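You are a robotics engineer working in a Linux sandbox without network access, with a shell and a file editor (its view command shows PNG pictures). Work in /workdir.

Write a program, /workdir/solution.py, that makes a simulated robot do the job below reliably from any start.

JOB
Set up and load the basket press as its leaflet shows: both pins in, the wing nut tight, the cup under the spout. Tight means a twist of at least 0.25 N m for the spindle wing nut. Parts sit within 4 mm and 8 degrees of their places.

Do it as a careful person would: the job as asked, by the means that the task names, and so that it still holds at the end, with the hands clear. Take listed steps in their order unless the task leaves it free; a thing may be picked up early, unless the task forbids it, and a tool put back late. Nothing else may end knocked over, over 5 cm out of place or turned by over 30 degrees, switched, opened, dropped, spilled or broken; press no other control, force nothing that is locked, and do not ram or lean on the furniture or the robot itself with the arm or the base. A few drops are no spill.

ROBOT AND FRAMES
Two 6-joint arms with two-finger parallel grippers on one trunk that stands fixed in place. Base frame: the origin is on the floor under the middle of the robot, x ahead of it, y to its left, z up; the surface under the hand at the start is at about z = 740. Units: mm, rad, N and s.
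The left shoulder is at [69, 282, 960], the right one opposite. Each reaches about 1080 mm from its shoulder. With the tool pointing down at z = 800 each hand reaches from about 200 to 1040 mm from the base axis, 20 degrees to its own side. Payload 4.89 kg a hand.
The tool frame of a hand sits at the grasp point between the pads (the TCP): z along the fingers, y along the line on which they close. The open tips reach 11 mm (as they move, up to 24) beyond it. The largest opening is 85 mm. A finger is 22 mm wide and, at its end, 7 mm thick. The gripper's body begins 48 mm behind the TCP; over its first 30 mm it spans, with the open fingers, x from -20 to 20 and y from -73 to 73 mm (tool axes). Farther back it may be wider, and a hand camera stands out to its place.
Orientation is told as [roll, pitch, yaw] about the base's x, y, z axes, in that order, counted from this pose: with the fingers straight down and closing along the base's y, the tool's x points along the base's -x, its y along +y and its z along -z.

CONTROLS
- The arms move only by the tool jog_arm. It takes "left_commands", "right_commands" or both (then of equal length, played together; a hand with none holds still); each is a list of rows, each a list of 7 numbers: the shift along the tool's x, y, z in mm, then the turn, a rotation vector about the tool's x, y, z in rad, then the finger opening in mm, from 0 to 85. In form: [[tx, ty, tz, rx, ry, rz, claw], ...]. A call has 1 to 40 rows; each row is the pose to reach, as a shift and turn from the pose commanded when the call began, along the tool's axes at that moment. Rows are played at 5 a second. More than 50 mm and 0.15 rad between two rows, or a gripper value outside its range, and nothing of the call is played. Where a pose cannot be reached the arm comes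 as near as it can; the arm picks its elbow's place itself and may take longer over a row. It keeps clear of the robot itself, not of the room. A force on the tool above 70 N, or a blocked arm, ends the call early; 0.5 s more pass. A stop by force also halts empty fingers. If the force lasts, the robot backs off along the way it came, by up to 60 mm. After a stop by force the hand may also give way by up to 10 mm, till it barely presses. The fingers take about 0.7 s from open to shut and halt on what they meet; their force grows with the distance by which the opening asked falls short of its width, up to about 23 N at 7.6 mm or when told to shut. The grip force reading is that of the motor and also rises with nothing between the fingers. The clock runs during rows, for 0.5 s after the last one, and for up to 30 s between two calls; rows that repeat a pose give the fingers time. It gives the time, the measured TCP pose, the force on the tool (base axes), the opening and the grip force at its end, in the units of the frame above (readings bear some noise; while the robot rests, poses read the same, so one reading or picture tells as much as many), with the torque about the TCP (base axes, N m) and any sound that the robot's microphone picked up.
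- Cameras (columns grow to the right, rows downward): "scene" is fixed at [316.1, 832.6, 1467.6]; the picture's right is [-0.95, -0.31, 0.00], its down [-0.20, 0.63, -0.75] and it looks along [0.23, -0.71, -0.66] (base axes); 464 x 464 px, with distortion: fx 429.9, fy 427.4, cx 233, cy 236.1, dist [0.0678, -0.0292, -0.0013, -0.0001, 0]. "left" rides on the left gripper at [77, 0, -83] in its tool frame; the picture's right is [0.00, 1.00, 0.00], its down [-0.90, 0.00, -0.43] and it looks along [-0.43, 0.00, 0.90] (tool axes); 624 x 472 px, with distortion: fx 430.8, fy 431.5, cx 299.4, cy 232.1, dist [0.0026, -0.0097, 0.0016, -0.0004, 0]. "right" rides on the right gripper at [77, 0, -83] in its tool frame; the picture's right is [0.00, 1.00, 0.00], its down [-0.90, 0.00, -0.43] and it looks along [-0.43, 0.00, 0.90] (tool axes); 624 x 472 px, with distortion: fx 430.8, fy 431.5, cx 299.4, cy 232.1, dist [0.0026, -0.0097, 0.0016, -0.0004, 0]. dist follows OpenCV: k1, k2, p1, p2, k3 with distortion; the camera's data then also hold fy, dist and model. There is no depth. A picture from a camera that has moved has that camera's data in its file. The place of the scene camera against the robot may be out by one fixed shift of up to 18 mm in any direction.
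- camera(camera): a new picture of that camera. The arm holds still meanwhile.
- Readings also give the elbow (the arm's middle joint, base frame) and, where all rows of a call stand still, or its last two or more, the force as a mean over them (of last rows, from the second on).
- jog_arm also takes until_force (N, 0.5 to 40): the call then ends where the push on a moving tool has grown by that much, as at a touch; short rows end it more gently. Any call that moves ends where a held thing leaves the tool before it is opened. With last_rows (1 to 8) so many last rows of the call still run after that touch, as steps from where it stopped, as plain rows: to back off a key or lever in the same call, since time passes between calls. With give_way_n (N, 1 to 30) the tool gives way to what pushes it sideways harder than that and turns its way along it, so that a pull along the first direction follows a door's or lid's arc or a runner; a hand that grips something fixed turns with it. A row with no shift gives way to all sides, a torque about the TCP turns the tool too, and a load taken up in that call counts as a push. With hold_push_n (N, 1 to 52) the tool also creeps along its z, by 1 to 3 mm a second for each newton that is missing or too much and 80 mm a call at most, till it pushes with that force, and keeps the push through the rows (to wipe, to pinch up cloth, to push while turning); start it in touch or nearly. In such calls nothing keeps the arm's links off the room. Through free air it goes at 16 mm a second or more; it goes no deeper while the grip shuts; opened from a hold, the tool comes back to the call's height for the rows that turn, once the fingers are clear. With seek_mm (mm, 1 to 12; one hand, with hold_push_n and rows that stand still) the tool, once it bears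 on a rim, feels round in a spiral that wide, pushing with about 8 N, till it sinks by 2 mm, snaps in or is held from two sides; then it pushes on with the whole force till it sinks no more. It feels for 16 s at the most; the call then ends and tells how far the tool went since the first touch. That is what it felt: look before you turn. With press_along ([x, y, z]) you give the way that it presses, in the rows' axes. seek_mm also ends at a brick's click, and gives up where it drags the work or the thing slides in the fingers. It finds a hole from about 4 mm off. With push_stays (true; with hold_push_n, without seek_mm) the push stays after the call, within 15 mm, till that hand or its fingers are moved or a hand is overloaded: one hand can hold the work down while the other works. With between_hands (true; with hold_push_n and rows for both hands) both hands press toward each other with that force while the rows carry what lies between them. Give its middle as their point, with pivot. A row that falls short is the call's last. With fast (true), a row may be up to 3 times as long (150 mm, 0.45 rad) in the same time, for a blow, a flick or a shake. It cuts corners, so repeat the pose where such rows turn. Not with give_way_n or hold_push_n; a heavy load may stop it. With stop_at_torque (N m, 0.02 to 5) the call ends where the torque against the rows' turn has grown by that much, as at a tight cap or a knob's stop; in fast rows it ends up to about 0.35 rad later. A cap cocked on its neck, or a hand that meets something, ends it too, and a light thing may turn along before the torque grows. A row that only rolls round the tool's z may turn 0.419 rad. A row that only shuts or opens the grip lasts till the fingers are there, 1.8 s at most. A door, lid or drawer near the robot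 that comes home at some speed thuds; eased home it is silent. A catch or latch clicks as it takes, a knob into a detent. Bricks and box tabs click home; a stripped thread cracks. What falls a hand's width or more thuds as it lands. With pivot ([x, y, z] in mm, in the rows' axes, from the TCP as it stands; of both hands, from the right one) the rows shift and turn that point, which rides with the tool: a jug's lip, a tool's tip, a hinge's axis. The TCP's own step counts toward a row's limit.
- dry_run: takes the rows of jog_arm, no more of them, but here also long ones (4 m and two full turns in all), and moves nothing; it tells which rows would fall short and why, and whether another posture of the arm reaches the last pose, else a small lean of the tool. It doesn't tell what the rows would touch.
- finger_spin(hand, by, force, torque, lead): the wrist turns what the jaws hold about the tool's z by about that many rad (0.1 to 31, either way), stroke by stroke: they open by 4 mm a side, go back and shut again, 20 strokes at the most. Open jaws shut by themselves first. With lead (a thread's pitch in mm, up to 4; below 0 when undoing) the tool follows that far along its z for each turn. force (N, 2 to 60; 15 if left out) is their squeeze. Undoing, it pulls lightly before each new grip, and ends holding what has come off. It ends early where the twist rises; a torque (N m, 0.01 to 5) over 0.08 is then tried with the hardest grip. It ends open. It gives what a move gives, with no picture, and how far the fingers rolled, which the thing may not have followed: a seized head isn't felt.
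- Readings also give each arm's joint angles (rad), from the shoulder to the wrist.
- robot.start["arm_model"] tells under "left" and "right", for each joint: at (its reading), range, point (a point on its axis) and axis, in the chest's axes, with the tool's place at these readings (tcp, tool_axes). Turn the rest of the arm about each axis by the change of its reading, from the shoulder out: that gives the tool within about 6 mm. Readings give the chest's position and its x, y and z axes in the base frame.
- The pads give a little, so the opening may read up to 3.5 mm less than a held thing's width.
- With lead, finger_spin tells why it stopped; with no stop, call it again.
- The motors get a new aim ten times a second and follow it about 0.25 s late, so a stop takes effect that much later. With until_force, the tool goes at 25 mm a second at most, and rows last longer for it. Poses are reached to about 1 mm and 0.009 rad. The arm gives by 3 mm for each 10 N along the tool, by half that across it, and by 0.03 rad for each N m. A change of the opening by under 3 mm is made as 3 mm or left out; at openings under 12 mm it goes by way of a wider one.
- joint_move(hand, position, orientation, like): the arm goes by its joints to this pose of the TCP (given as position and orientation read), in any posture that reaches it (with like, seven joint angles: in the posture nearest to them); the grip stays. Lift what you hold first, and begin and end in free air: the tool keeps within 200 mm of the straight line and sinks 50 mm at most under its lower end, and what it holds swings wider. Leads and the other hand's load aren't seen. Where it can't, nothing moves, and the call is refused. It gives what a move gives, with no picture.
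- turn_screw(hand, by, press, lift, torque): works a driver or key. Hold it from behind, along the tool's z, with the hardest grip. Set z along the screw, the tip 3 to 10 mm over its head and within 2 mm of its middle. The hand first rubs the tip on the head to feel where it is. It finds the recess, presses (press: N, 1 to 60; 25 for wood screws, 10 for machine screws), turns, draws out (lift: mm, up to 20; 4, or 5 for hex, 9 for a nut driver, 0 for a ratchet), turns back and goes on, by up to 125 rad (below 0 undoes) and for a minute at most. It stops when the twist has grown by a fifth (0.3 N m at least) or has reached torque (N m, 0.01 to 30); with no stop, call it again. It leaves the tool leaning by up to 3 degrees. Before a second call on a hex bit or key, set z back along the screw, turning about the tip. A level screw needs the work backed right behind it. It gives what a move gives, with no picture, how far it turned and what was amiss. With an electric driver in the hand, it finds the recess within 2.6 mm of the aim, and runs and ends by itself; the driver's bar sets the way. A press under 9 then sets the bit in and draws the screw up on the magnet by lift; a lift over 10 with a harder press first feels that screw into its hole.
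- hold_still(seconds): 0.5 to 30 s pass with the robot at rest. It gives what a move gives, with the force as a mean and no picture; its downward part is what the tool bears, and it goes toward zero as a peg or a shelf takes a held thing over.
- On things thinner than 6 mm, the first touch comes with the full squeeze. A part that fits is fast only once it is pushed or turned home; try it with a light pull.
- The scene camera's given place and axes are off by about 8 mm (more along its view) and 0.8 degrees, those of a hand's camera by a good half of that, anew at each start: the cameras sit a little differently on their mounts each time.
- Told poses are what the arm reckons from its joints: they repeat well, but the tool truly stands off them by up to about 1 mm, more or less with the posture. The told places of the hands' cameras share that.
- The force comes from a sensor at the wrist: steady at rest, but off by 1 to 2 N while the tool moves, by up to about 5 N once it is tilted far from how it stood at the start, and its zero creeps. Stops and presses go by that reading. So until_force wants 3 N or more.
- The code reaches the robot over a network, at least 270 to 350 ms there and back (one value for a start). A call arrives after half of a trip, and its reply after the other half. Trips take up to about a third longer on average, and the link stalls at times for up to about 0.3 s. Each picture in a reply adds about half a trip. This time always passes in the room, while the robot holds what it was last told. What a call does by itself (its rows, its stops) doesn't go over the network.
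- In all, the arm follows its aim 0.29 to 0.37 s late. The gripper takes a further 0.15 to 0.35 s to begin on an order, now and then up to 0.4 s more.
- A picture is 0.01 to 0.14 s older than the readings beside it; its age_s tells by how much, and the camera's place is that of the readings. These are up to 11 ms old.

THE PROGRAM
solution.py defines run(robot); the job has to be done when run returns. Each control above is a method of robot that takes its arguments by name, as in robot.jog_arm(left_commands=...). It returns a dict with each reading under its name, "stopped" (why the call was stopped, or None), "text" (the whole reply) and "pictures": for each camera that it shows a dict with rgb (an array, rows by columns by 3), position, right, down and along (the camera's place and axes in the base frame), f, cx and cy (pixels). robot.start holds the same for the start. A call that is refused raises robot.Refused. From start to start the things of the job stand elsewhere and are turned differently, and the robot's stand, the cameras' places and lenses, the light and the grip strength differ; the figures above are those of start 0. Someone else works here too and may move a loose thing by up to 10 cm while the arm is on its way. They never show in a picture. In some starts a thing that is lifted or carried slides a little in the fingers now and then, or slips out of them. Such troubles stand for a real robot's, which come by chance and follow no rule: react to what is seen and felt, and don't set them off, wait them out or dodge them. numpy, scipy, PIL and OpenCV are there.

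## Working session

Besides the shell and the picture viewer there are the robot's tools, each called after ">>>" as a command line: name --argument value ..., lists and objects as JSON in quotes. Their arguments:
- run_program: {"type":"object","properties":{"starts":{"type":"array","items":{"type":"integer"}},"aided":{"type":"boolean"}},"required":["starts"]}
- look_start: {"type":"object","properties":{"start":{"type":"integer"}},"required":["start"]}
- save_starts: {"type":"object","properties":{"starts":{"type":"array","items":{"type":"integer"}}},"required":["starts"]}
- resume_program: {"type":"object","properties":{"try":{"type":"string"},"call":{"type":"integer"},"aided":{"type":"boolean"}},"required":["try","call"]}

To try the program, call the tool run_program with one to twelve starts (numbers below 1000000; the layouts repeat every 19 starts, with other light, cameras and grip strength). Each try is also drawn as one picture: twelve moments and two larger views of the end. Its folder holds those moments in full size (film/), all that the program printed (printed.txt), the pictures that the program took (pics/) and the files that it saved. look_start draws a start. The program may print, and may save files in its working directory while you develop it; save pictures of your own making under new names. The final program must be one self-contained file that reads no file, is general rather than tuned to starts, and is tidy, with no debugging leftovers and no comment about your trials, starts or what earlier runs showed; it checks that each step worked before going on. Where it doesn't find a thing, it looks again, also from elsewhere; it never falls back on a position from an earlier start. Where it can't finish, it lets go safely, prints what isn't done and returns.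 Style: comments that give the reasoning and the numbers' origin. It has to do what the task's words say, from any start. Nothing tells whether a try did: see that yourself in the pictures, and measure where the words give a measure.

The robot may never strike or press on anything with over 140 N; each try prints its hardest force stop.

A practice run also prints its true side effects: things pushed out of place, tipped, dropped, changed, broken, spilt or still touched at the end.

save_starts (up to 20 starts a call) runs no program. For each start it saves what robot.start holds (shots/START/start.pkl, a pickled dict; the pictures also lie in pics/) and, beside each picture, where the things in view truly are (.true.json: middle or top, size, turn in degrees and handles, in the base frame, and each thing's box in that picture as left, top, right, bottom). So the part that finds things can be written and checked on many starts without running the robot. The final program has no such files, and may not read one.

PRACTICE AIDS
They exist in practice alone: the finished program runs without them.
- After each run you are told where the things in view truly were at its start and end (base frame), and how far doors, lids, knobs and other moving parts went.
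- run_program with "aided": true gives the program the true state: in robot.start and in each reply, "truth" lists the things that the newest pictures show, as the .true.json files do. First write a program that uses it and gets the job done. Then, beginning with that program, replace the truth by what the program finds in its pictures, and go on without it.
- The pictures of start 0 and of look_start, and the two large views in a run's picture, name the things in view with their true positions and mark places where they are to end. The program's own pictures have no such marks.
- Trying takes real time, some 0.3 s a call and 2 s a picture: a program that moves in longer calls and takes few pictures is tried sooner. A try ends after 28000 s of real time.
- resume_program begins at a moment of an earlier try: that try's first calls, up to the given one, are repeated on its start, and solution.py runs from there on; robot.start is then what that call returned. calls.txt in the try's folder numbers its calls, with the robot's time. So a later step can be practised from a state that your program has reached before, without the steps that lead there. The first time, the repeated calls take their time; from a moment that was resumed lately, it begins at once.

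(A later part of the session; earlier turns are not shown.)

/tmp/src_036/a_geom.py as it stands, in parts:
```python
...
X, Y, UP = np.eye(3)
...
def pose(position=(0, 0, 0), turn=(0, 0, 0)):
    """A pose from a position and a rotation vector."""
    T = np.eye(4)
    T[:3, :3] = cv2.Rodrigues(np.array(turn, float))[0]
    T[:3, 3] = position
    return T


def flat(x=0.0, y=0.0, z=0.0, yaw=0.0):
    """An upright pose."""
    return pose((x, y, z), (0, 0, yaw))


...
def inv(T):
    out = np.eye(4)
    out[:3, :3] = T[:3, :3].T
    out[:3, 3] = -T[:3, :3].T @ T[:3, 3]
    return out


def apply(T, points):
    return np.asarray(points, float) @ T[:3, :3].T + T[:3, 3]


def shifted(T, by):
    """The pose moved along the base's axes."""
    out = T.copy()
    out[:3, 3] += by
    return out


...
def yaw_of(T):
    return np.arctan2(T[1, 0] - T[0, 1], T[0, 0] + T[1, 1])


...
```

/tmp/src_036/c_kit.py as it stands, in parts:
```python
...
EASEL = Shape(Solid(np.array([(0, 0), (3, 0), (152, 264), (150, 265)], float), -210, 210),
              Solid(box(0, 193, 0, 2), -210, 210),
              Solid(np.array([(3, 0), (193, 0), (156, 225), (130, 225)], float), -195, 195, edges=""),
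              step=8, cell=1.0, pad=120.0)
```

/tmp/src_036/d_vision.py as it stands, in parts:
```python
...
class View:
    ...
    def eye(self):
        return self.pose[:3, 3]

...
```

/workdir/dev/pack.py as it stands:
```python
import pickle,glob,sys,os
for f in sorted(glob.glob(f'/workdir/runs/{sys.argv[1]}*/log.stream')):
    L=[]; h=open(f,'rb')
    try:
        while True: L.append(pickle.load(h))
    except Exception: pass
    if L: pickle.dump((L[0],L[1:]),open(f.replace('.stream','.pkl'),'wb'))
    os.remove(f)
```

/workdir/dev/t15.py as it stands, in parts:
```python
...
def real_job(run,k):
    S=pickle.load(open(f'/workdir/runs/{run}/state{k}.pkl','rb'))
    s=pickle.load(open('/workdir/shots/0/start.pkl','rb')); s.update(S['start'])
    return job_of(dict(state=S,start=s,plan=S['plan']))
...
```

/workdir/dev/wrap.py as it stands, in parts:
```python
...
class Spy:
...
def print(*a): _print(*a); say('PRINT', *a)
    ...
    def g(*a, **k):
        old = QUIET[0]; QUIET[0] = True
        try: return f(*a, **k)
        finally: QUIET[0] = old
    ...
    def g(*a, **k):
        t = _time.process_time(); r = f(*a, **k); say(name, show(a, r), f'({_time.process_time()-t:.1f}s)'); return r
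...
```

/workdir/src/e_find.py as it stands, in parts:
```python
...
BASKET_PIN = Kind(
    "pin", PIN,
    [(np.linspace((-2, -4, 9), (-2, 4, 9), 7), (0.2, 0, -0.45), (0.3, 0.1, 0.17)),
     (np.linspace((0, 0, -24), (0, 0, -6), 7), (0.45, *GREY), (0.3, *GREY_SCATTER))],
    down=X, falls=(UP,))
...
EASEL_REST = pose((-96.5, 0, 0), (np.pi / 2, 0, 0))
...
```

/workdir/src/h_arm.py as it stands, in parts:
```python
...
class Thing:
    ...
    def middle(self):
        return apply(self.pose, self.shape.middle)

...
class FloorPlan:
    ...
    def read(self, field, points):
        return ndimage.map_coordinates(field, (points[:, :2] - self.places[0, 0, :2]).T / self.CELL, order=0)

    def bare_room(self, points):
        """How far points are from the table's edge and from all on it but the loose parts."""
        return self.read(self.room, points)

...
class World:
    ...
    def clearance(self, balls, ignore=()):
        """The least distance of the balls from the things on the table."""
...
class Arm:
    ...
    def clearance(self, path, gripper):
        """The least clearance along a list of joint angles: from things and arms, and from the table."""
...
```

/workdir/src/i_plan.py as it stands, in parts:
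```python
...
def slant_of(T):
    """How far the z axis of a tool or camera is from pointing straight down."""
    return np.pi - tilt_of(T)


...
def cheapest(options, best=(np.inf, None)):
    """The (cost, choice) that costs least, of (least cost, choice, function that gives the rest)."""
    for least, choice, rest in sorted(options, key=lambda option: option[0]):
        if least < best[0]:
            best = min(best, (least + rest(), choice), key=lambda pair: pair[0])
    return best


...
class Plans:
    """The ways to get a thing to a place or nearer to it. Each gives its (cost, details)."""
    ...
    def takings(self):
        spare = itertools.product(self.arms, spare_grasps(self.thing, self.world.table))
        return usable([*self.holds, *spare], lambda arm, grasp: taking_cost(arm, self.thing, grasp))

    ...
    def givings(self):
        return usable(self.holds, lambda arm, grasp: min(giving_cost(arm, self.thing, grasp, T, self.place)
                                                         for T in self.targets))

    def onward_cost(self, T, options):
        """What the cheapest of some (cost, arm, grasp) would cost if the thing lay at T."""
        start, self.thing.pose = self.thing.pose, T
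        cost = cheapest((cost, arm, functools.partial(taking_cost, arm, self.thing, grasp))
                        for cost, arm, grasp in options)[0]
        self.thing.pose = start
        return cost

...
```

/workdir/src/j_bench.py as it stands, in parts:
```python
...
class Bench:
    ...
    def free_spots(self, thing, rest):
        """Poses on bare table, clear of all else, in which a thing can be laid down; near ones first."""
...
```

```bash
cd /workdir; python dev/pack.py 037 >/dev/null 2>&1; T(){ grep -v "\] fit\|\] find\|\] climb\|see_again" runs/$1/trace.txt | cut -c1-${2:-200}; }; T 037_start211 | sed -n '/===== 3/,$p' | head -60; sed -n 90,130p dev/wrap.py
```

```text
[112 320s] ===== 3 second pin real 673s
[112 320s] choose second pin: drag at [798. 295. 747.] left [40. 0. 0.] [0. 0. 0.] (9.0s)
[118 348s] jog_arm left 19 {'until_force': 4} [807.9 279.2 777.1] F [ 0. -0.5 0.3] T [0.07 0.01 0.02] op 0.0 18.7 stopped in row 19 (left hand): the force on the tool changed by as muc
[120 358s] slide left motion [40. 0. 0.] 0 lean 0 (0.1s)
[138 417s] identify pin q 0.47 [813.82 285.61 746.69] tilt 90 (4.1s)
[138 417s] examine pin [813.49 285.91 749.51] missing 0 last [817.83 279.45 746.69] [ 44.38 81.84 -44.38] ERR [-1.2 0.6 -0.3] TRUE [815.0, 285.0, 747.0] yaw -149.0 tilt 90 (5.7s)
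[138 417s] review [836.99 295.6 746.8 ] (11.3s)
[138 417s] choose second pin: drag at [814. 286. 747.] left [40. 0. 0.] [0. 0. 0.] (9.3s)
[144 452s] jog_arm left 19 {'until_force': 4} [824.6 269.7 777.2] F [0.3 0. 1.1] T [-0.04 0.04 0.01] op 0.0 18.5 stopped in row 19 (left hand): the force on the tool changed by as muc
[146 462s] slide left motion [40. 0. 0.] 0 lean 1 (0.1s)
[164 520s] identify pin q 0.52 [836.48 277.46 745.19] tilt 87 (3.7s)
[164 520s] examine pin [835.78 276.94 748. ] missing 0 last [840.09 271.07 746.61] [ 45.35 77.73 -48.16] ERR [-0.5 0.5 -0.8] TRUE [837.0, 277.0, 747.0] yaw -147.0 tilt 90 (5.2s)
[164 520s] review [854.69 286.21 746.89] (10.6s)
[164 520s] choose second pin: drag at [836. 277. 746.] left [40. 0. 0.] [0. 0. 0.] (7.0s)
[170 547s] jog_arm left 19 {'until_force': 4} [846.1 260.6 777.2] F [ 0.6 -0.5 1.6] T [0.05 0.08 0.03] op 0.0 16.1 stopped in row 19 (left hand): the force on the tool changed by as muc
[172 558s] slide left motion [40. 0. 0.] 0 lean 2 (0.1s)
[190 611s] identify pin q 0.51 [857.52 266.76 746.69] tilt 90 (3.7s)
[190 611s] examine pin [856.83 265.59 748.15] missing 0 last [861.31 260.46 746.69] [ 45.96 81.23 -45.96] ERR [-0.5 0.8 -0.3] TRUE [858.0, 266.0, 747.0] yaw 33.0 tilt 90 (5.5s)
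[190 611s] review [877.05 277.24 746.4 ] (10.7s)
[190 611s] choose second pin: drag at [858. 267. 747.] left [20. 34.64 0. ] [0. 0. 0.] (7.3s)
[196 640s] jog_arm left 19 {'until_force': 4} [868. 251.5 777.1] F [ 0.3 -0.3 1.8] T [0.06 0.12 0. ] op 0.0 18.7 stopped in row 19 (left hand): the force on the tool changed by as muc
[198 650s] slide left motion [20. 34.64 0. ] 0 lean 0 (0.1s)
[216 704s] identify pin q 0.49 [857.1 283.67 746.69] tilt 90 (4.2s)
[216 704s] examine pin [857.52 283.23 747.38] missing 0 last [861.32 277.65 746.69] [ 42.87 82.4 -42.87] ERR [-1.9 0.7 -0.3] TRUE [859.0, 283.0, 747.0] yaw -146.0 tilt 90 (6.2s)
[216 704s] review [877.83 300.64 746.77] (11.5s)
[216 704s] choose second pin: drag at [857. 284. 747.] left [-34.64 20. 0. ] [0. 0. 0.] (7.6s)
[222 737s] jog_arm left 19 {'until_force': 4} [868.2 269.3 777.4] F [ 0.2 -0.3 1.5] T [0.11 0.07 0. ] op 0.0 19.0 stopped in row 19 (left hand): the force on the tool changed by as muc
[224 748s] slide left motion [-34.64 20. 0. ] 0 lean 2 (0.1s)
[235 772s] review [822.41 302.55 746.44] (2.2s)
[235 772s] choose second pin: drag at [828. 306. 747.] left [-38.64 -10.35 0. ] [0. 0. 0.] (5.9s)
[243 812s] jog_arm left 19 {'until_force': 4} [833.6 296.3 778.2] F [ 0.3 -0.8 0.9] T [0.09 0.05 0.01] op 0.0 12.8 stopped in row 19 (left hand): the force on the tool changed by as muc
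[245 822s] slide left motion [-38.64 -10.35 0. ] 0 lean 7 (0.1s)
[261 869s] identify pin q 0.46 [819.43 307.52 746.69] tilt 90 (3.7s)
[261 869s] examine pin [818.4 307.19 748.23] missing 0 last [823.32 301.28 746.69] [ 45.24 81.51 -45.24] ERR [-0.6 0.5 -0.3] TRUE [820.0, 307.0, 747.0] yaw 32.0 tilt 90 (5.1s)
[261 869s] review [790.58 296.14 746.45] (9.8s)
[261 869s] choose second pin: drag at [819. 308. 747.] left [-38.64 -10.35 0. ] [0. 0. 0.] (6.1s)
[267 902s] jog_arm left 19 {'until_force': 4} [833.1 295.2 779.2] F [-1. -0.7 0.8] T [ 0.07 -0.13 0. ] op 0.0 17.0 stopped in row 19 (left hand): the force on the tool changed by as muc
[269 912s] slide left motion [-38.64 -10.35 0. ] 0 lean 15 (0.1s)
[285 958s] identify pin q 0.47 [799.44 308.05 746.69] tilt 90 (3.8s)
[285 958s] examine pin [799.1 307.47 745.78] missing 0 last [803.04 301.64 746.69] [ 47.23 80.72 -47.23] ERR [-0.6 1. -0.3] TRUE [800.0, 307.0, 747.0] yaw -149.0 tilt 90 (5.3s)
[285 958s] review [781.06 295.92 746.63] (10.2s)
[285 958s] choose second pin: drag at [799. 308. 747.] left [-38.64 -10.35 0. ] [0. 0. 0.] (8.5s)
[291 990s] jog_arm left 19 {'until_force': 4} [808.7 292.4 777.1] F [ 0.3 -0.7 1.4] T [0.09 0.06 0. ] op 0.0 13.0 stopped in row 19 (left hand): the force on the tool changed by as muc
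[293 1000s] slide left motion [-38.64 -10.35 0. ] 0 lean 0 (0.1s)
[309 1044s] identify pin q 0.53 [791.76 308.21 746.69] tilt 90 (4.1s)
[309 1044s] examine pin [791.38 307.2 746.51] missing 0 last [795.42 301.84 746.69] [ 46.81 80.89 -46.81] ERR [-0.2 0.2 -0.3] TRUE [792.0, 308.0, 747.0] yaw -150.0 tilt 90 (5.8s)
[309 1044s] review [761.95 297.53 746.61] (11.0s)
[309 1044s] choose second pin: drag at [792. 308. 747.] left [-40. 0. 0.] [0. 0. 0.] (9.4s)
[315 1074s] jog_arm left 19 {'until_force': 4} [802.3 291.9 777.3] F [0.4 0.2 1.2] T [-0.05 0.1 0. ] op 0.0 13.3 stopped in row 19 (left hand): the force on the tool changed by as muc
[317 1084s] slide left motion [-40. 0. 0.] 0 lean 0 (0.1s)
[333 1128s] identify pin q 0.55 [783.07 314.89 746.69] tilt 90 (3.6s)
[333 1128s] examine pin [782.98 313.69 747.82] missing 0 last [786.6 308.44 746.69] [ 47.69 80.54 -47.69] ERR [-0.9 0.9 -0.3] TRUE [784.0, 314.0, 747.0] yaw 30.0 tilt 90 (5.3s)
[333 1128s] review [752.94 308.17 746.7 ] (10.3s)
[333 1128s] choose second pin: drag at [783. 315. 747.] left [-40. 0. 0.] [0. 0. 0.] (9.8s)
[339 1156s] jog_arm left 19 {'until_force': 4} [792.9 298.6 777.2] F [ 0.9 -0.8 1. ] T [0.09 0.16 0.01] op 0.0 18.9 stopped in row 19 (left hand): the force on the tool changed by as muc
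[341 1167s] slide left motion [-40. 0. 0.] 0 lean 0 (0.1s)
[357 1212s] identify pin q 0.58 [772.34 320.44 746.17] tilt 89 (3.1s)
[357 1212s] examine pin [772.83 319.54 746.91] missing 0 last [775.96 314.05 746.66] [ 46.41 79.52 -47.56] ERR [-0.7 0.4 -0.5] TRUE [773.0, 320.0, 747.0] yaw 28.0 tilt 90 (4.6s)
[357 1212s] review [743.83 314.98 746.87] (9.3s)
[357 1212s] choose second pin: drag at [772. 320. 746.] left [-40. 0. 0.] [0. 0. 0.] (8.5s)
        grid = staticmethod(lambda cell: np.array(plan[0], float)); bare = staticmethod(lambda cell: np.array(plan[1]) > 0)
    return FloorPlan(C, [t for t in things if not t.kind and t.shape in (PRESS, EASEL)])
def dump_state(job):
    kinds = list(STOCK); w = job.world
    return dict(table=w.table, things=[(kinds.index(t.kind) if t.kind else 'P' if t.shape is PRESS else 'E', t.pose, t.margin, job.places.index(t.place) if t.place else None) for t in w.things],
                lens=[(vars(a.lens), a.mount) for a in job.arms], plan=[x.astype(np.float32) for x in (w.floor_plan.places, w.floor_plan.room)], calls=STATE['calls'], start={k: v for k, v in job.arms[0].robot.start.items() if k in ('arm_model', 'chest position', 'chest axes')})
def load_state(job, S):
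    kinds = list(STOCK); w = job.world; w.table = S['table']; w.unseen = 0; w.things = []
    for k, T, m, p in S['things']:
        t = Thing(PRESS if k == 'P' else EASEL if k == 'E' else kinds[k].shape, T, None if isinstance(k, str) else kinds[k], m)
        if p is not None: t.place = job.places[p]; job.places[p].thing = t; t.place.done = True
        w.things.append(t)
    w.press = w.things[0]; w.floor_plan = plan_from(S['plan'], w.things); STATE['calls'] = S['calls']
    for a, (l, mount) in zip(job.arms, S['lens']): vars(a.lens).update(l); a.mount = mount
_run = run
def run(robot):
    robot = Spy(robot); t0 = _time.time(); pickle.dump(robot.start, STREAM)
    class Stop(BaseException): pass
    _fill, _survey = Job.fill, Job.survey
    def fill(job, place, *a):
        k = job.places.index(place)
        if k < FIRST: return
        if k > LAST: raise Stop
        job.arms[0].send([job.arms[0].aim])
        pickle.dump(dump_state(job), open(f'state{k}.pkl', 'wb')); say('=====', k, place.name, f'real {_time.time()-t0:.0f}s')
        return _fill(job, place, *a)
    Job.fill = fill
    if RESUME:
        S = pickle.loads(zlib.decompress(base64.b64decode(RESUME)))
        pic = dict(rgb=np.zeros((8, 8, 3)), f=1, cx=0, cy=0, right=(1, 0, 0), down=(0, 1, 0), along=(0, 0, 1), position=(0, 0, 0))
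        robot.start = {**robot.start, **S['start'], 'pictures': dict(left=pic, right=pic)}
        Job.survey = lambda job: load_state(job, S)
    try: _run(robot)
    except Stop: pass
    except Exception: print(traceback.format_exc()[-1500:])
    finally:
traced(Job, 'slide', lambda a, r: f"{a[1].side} motion {(a[4] @ a[3] - a[3])[:3, 3]} {np.degrees(yaw_of(a[4])):.0f} lean {np.degrees(slant_of(a[3])):.0f}")
```

```bash
cd /workdir; cat > /tmp/n2.py <<'E'
_s=open("/workdir/dev/t15.py").read(); exec(_s[:_s.rindex("if __na"+"me__")])
job=real_job('037_start211',3); w=job.world
for t in w.things: print(t.kind.name if t.kind else 'E' if t.shape is EASEL else 'P', t.middle.round(), round(np.degrees(yaw_of(t.pose@inv(EASEL_REST if t.shape is EASEL else np.eye(4))))), t.place and t.place.name)
t=[t for t in w.things if t.kind is BASKET_PIN and not t.place][0]; place=job.places[3]
pl=Plans(job.arms,t,place,job.free_spots(t,t.kind.rest))
t0=time.time(); print('takings',len(pl.takings),'givings',len(pl.givings),[(round(c,2),a.side,round(np.degrees(slant_of(g.tool)))) for c,a,g in pl.givings[:8]],'spots',len(pl.spots),time.time()-t0)
print([(round(c,2),a.side,round(np.degrees(slant_of(g.tool)))) for c,a,g in pl.takings[:8]])
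for way in (Plans.direct,Plans.way_round):
    t0=time.time(); print(way.__name__,way(pl)[0],time.time()-t0)
print(np.unique(np.array([T[:2,3] for T in pl.spots]).round(-1),axis=0))
E
python /tmp/n2.py; grep -l "539.0\|press leaflet" /dev/null; grep -h "survey" runs/*_start{2,21,40,59,78,97,116}/trace.txt 2>/dev/null | cut -c1-200
```

```text
P [791. -60. 838.] -180 None
E [829. 559. 873.] 0 None
E [539. -58. 873.] 179 None
E [ 526. -851.  873.] 0 None
silver-hooped half [789. -60. 841.] 0 silver-hooped half
black-hooped half [738. -61. 841.] 180 black-hooped half
mash bag [ 964. -405.  766.] 122 None
mash bag [ 886. -267.  766.] 179 None
half-moon board [1045.   39.  747.] -5 None
half-moon board [ 978. -188.  747.] -153 None
thrust plate [1029.  178.  751.] 0 None
wing nut [597. 311. 751.] 34 None
cup [ 754. -425.  761.] 0 None
pin [798. 295. 747.] -62 None
pin [764.  17. 859.] -120 first pin
pin block [684. 255. 751.] 90 None
press block [779. 185. 752.] 62 None
press block [729.  85. 752.] 133 None
takings 274 givings 10 [(np.float64(2.44), 'right', 56), (np.float64(2.64), 'right', 63), (np.float64(2.77), 'right', 70), (np.float64(2.89), 'right', 45), (np.float64(4.62), 'right', 36), (np.float64(7.35), 'right', 36), (np.float64(8.37), 'right', 45), (np.float64(11.39), 'right', 56)] spots 96 4.764118671417236
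[(np.float64(0.25), 'left', 90), (np.float64(0.3), 'left', 80), (np.float64(0.32), 'left', 80), (np.float64(0.43), 'left', 70), (np.float64(0.58), 'left', 63), (np.float64(0.61), 'left', 70), (np.float64(0.78), 'left', 56), (np.float64(0.93), 'left', 63)]
direct inf 0.23722195625305176
way_round inf 3.7372546195983887
[[ 600.  390.]
 [ 600.  400.]
 [ 600.  410.]
 [ 610.  390.]
 [ 610.  410.]
 [ 620.  390.]
 [ 620.  400.]
 [ 620.  410.]
 [ 640.  390.]
 [ 640.  400.]
 [ 640.  410.]
 [ 650.  390.]
 [ 650.  410.]
 [ 660.  390.]
 [ 660.  400.]
 [ 660.  410.]
 [ 720. -250.]
 [ 720. -240.]
 [ 720. -230.]
 [ 730. -250.]
 [ 730. -230.]
 [ 740. -250.]
 [ 740. -240.]
 [ 740. -230.]
 [ 800.  270.]
 [ 800.  280.]
 [ 800.  290.]
 [ 810.  270.]
 [ 810.  290.]
 [ 820.  270.]
 [ 820.  280.]
 [ 820.  290.]
 [ 840.  110.]
 [ 840.  120.]
 [ 840.  130.]
 [ 840.  150.]
 [ 840.  160.]
 [ 840.  170.]
 [ 840.  270.]
 [ 840.  280.]
 [ 840.  290.]
 [ 850.  110.]
 [ 850.  130.]
 [ 850.  150.]
 [ 850.  170.]
 [ 850.  270.]
 [ 850.  290.]
 [ 860.  110.]
 [ 860.  120.]
 [ 860.  130.]
 [ 860.  150.]
 [ 860.  160.]
 [ 860.  170.]
 [ 860.  270.]
 [ 860.  280.]
 [ 860.  290.]
 [ 880.  110.]
 [ 880.  120.]
 [ 880.  130.]
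 [ 880.  150.]
 [ 880.  160.]
 [ 880.  170.]
 [ 880.  190.]
 [ 880.  200.]
 [ 880.  210.]
 [ 880.  230.]
 [ 880.  240.]
 [ 880.  250.]
 [ 880.  270.]
 [ 880.  280.]
 [ 880.  290.]
 [ 890.  110.]
 [ 890.  130.]
 [ 890.  150.]
 [ 890.  170.]
 [ 890.  190.]
 [ 890.  210.]
 [ 890.  230.]
 [ 890.  250.]
 [ 890.  270.]
 [ 890.  290.]
 [ 900.  110.]
 [ 900.  120.]
 [ 900.  130.]
 [ 900.  150.]
 [ 900.  160.]
 [ 900.  170.]
 [ 900.  190.]
 [ 900.  200.]
 [ 900.  210.]
 [ 900.  230.]
 [ 900.  240.]
 [ 900.  250.]
 [ 900.  270.]
 [ 900.  280.]
 [ 900.  290.]]
[0 0s] PRINT Traceback (most recent call last): File "solution.py", line 2335, in run try: _run(robot) ~~~~^^^^^^^ File "solution.py", line 2213, in run job.survey() ~~~~~~~~~~^^ File "solution.py", l
[48 132s] survey [(([828., 560., 873.]), 0), (([538., -57., 873.]), 179), (([ 525., -850., 873.]), 0)] (67.1s)
[48 142s] survey [(([540., -58., 873.]), 179), (([830., 559., 873.]), 0), (([ 526., -851., 873.]), 0)] (71.5s)
[48 148s] survey [(([829., 559., 873.]), 0), (([539., -58., 873.]), 179), (([ 526., -852., 873.]), 0)] (67.9s)
```

View /workdir/runs/037_start211/film.png

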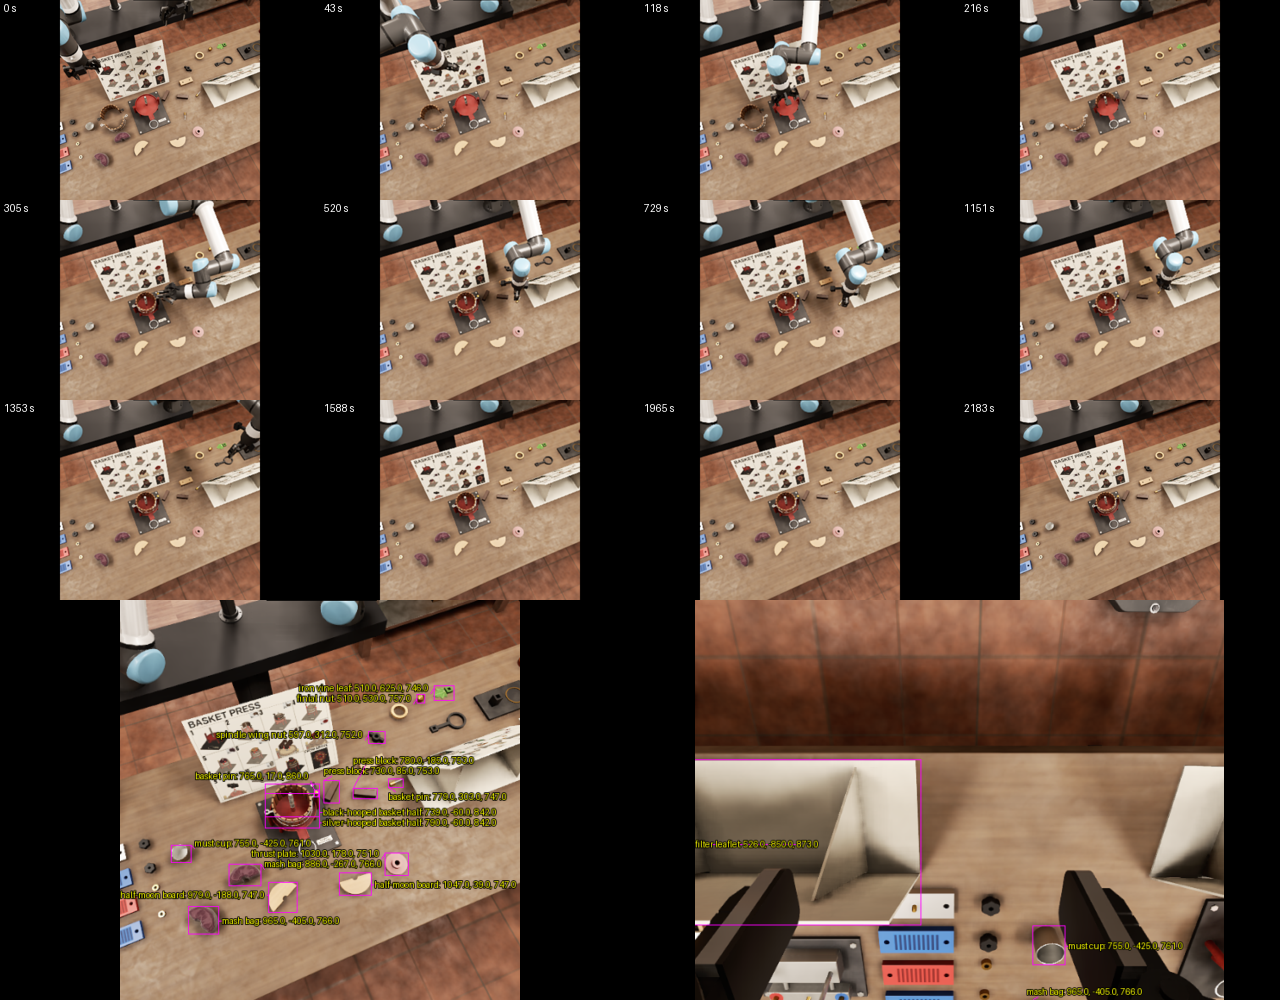

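```bash
cd /workdir; cat > /tmp/n3.py <<'E'
_s=open("/workdir/dev/t15.py").read(); exec(_s[:_s.rindex("if __na"+"me__")])
import matplotlib
E
cat > /tmp/n3.py <<'E'
_s=open("/workdir/dev/t15.py").read(); exec(_s[:_s.rindex("if __na"+"me__")])
job=real_job('037_start211',3); w=job.world
t=[t for t in w.things if t.kind is BASKET_PIN and not t.place][0]; place=job.places[3]
world=w; thing=t; rest=t.kind.rest
centred=shifted(rest, -apply(rest, thing.shape.middle) * (1, 1, 0))
reach = np.linalg.norm(apply(centred, thing.shape.corners)[:, :2], axis=1).max()
places = world.floor_plan.places[::10, ::10].reshape(-1, 3)
places = places[world.floor_plan.bare_room(places) > max(reach, 40)]
middle = np.array([520, 0, world.table])
order = np.argsort(np.linalg.norm(places - middle, axis=1) + 0.3 * np.linalg.norm(places - thing.middle, axis=1))
clear=[p for p in places[order] if world.clearance(np.array([(*p + 20 * UP, reach)]), [thing]) > 35]
print(len(clear))
pl=Plans(job.arms,t,place,[]); pl.takings; pl.givings
firsts = [entry for entry in pl.takings if slant_of(t.kind.rest @ entry[2].tool) < 1.0]
for k,p in enumerate(clear[:60]):
    t0=time.time(); out=[]
    for yaw in np.arange(8)*np.pi/4:
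        T=flat(*p,yaw)@centred; o=pl.onward_cost(T,pl.givings)
        g=cheapest((cost, 1, functools.partial(giving_cost, arm, t, grasp, T)) for cost, arm, grasp in firsts)[0] if o<np.inf else np.nan
        out.append(f'{o:.1f}/{g:.1f}' if o<np.inf else '-')
    print(k,p[:2],out,'%.1fs'%(time.time()-t0))
E
python /tmp/n3.py
```

```text
88
0 [850. 120.] ['-', '-', '-', '-', '-', '-', '-', '-'] 0.1s
1 [810. 280.] ['-', '-', '-', '-', '-', '-', '-', '-'] 0.0s
2 [850. 160.] ['-', '-', '-', '-', '-', '-', '-', '-'] 0.1s
3 [890. 120.] ['-', '-', '-', '-', '-', '-', '-', '-'] 0.0s
4 [850. 280.] ['-', '-', '-', '-', '-', '-', '-', '-'] 0.0s
5 [890. 160.] ['-', '-', '-', '-', '-', '-', '-', '-'] 0.0s
6 [890. 200.] ['-', '-', '-', '-', '-', '-', '-', '-'] 0.0s
7 [890. 240.] ['-', '-', '-', '-', '-', '-', '-', '-'] 0.0s
8 [610. 400.] ['-', '-', '-', '-', '-', '-', '-', '-'] 0.0s
9 [650. 400.] ['-', '-', '-', '-', '-', '-', '-', '-'] 0.0s
10 [ 730. -240.] ['14.2/inf', '3.3/inf', '-', '-', '-', '3.3/inf', '3.2/inf', '3.2/inf'] 0.5s
11 [890. 280.] ['-', '-', '-', '-', '-', '-', '-', '-'] 0.0s
12 [930. 120.] ['-', '-', '-', '-', '-', '-', '-', '-'] 0.0s
13 [930. 160.] ['-', '-', '-', '-', '-', '-', '-', '-'] 0.0s
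14 [930. 200.] ['-', '-', '-', '-', '-', '-', '-', '-'] 0.0s
15 [ 770. -240.] ['16.6/inf', '4.9/inf', '-', '5.3/inf', '-', '3.2/inf', '3.2/inf', '3.2/inf'] 0.5s
16 [930. 240.] ['-', '-', '-', '-', '-', '-', '-', '-'] 0.0s
17 [ 730. -280.] ['14.2/inf', '3.3/inf', '14.2/inf', '-', '-', '3.2/inf', '3.2/inf', '3.3/inf'] 0.5s
18 [930. 280.] ['-', '-', '-', '-', '-', '-', '-', '-'] 0.0s
19 [ 770. -280.] ['16.6/inf', '3.3/inf', '16.6/inf', '3.2/inf', '-', '3.2/inf', '3.2/inf', '3.3/inf'] 0.5s
20 [ 690. -320.] ['11.6/inf', '3.2/inf', '3.2/inf', '-', '-', '3.2/inf', '3.2/inf', '3.3/inf'] 0.5s
21 [ 730. -320.] ['11.6/inf', '3.2/inf', '3.2/inf', '-', '-', '3.2/inf', '3.2/inf', '3.3/inf'] 0.4s
22 [ 570. -360.] ['7.6/inf', '-', '-', '-', '3.2/inf', '3.2/inf', '3.2/inf', '3.4/inf'] 0.7s
23 [ 530. -360.] ['7.6/inf', '-', '-', '-', '3.2/inf', '3.2/inf', '3.2/inf', '3.5/inf'] 0.8s
24 [ 610. -360.] ['7.6/inf', '3.2/inf', '-', '-', '3.2/inf', '3.2/inf', '3.2/inf', '3.4/inf'] 0.7s
25 [ 490. -360.] ['7.6/inf', '-', '-', '-', '3.2/inf', '3.2/inf', '3.2/inf', '3.5/inf'] 0.9s
26 [970. 280.] ['-', '-', '-', '-', '-', '-', '-', '-'] 0.0s
27 [ 770. -320.] ['14.2/inf', '3.2/inf', '3.2/inf', '3.2/inf', '3.3/inf', '3.2/inf', '3.2/inf', '3.3/inf'] 0.4s
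28 [ 810. -320.] ['16.6/inf', '3.2/inf', '3.2/inf', '3.2/inf', '3.2/inf', '3.2/inf', '3.2/inf', '3.3/inf'] 0.3s
29 [ 570. -400.] ['7.6/inf', '3.2/inf', '-', '4.9/inf', '3.2/inf', '3.2/inf', '3.2/inf', '3.5/inf'] 0.7s
30 [ 530. -400.] ['7.6/inf', '8.7/inf', '-', '3.2/inf', '3.2/inf', '3.2/inf', '3.2/inf', '3.5/inf'] 0.8s
31 [1010.  -80.] ['-', '-', '-', '-', '-', '3.3/inf', '-', '-'] 0.1s
32 [ 610. -400.] ['9.0/inf', '3.2/inf', '-', '-', '3.2/inf', '3.2/inf', '3.2/inf', '3.5/inf'] 0.4s
33 [1010.  280.] ['-', '-', '-', '-', '-', '-', '-', '-'] 0.0s
34 [ 490. -400.] ['7.6/inf', '-', '-', '3.2/inf', '3.2/inf', '3.2/inf', '3.2/inf', '3.5/inf'] 0.9s
35 [1010.  320.] ['-', '-', '-', '-', '-', '-', '-', '-'] 0.0s
36 [1050.  -80.] ['-', '-', '-', '-', '-', '-', '-', '-'] 0.0s
37 [ 570. -440.] ['3.7/inf', '3.2/inf', '4.7/inf', '3.2/inf', '3.2/inf', '3.2/inf', '3.2/inf', '3.6/inf'] 0.6s
38 [1010.  360.] ['-', '-', '-', '-', '-', '-', '-', '-'] 0.0s
39 [ 530. -440.] ['3.7/inf', '3.2/inf', '16.7/inf', '3.2/inf', '3.2/inf', '3.2/inf', '3.2/inf', '3.6/inf'] 0.7s
40 [1050.  280.] ['-', '-', '-', '-', '-', '-', '-', '-'] 0.0s
41 [ 610. -440.] ['3.7/inf', '3.2/inf', '5.7/inf', '3.2/inf', '3.2/inf', '3.2/inf', '3.2/inf', '-'] 0.4s
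42 [ 490. -440.] ['3.7/inf', '3.2/inf', '4.3/inf', '3.2/inf', '3.2/inf', '3.2/inf', '3.2/inf', '3.6/inf'] 0.8s
43 [ 650. -440.] ['9.9/inf', '3.2/inf', '3.2/inf', '3.2/inf', '3.2/inf', '3.2/inf', '-', '-'] 0.3s
44 [ 850. -360.] ['-', '3.2/inf', '3.9/inf', '3.2/inf', '3.2/inf', '3.2/inf', '3.2/inf', '3.4/inf'] 0.3s
45 [1050.  320.] ['-', '-', '-', '-', '-', '-', '-', '-'] 0.0s
46 [1090.  -80.] ['-', '-', '-', '-', '-', '-', '-', '-'] 0.0s
47 [1050.  360.] ['-', '-', '-', '-', '-', '-', '-', '-'] 0.0s
48 [ 570. -480.] ['3.6/inf', '3.2/inf', '3.2/inf', '3.2/inf', '3.2/inf', '3.2/inf', '-', '6.6/inf'] 0.4s
49 [ 530. -480.] ['3.6/inf', '3.2/inf', '3.2/inf', '3.2/inf', '3.2/inf', '3.2/inf', '16.6/inf', '3.6/inf'] 0.5s
50 [ 610. -480.] ['3.7/inf', '3.2/inf', '3.2/inf', '3.2/inf', '3.2/inf', '3.2/inf', '16.6/inf', '-'] 0.3s
51 [ 850. -400.] ['-', '3.2/inf', '3.2/inf', '3.2/inf', '3.2/inf', '3.2/inf', '3.2/inf', '3.4/inf'] 0.3s
52 [ 490. -480.] ['3.6/inf', '3.2/inf', '3.2/inf', '3.2/inf', '3.2/inf', '3.2/inf', '14.2/inf', '3.7/inf'] 0.6s
53 [1090. -120.] ['-', '-', '-', '-', '-', '-', '-', '-'] 0.0s
54 [1090.  320.] ['-', '-', '-', '-', '-', '-', '-', '-'] 0.0s
55 [1130.    0.] ['-', '-', '-', '-', '-', '-', '-', '-'] 0.0s
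56 [1050.  400.] ['-', '-', '-', '-', '-', '-', '-', '-'] 0.0s
57 [1130.  -40.] ['-', '-', '-', '-', '-', '-', '-', '-'] 0.0s
58 [1090. -160.] ['-', '-', '-', '-', '-', '-', '-', '-'] 0.0s
59 [1090.  360.] ['-', '-', '-', '-', '-', '-', '-', '-'] 0.0s
```

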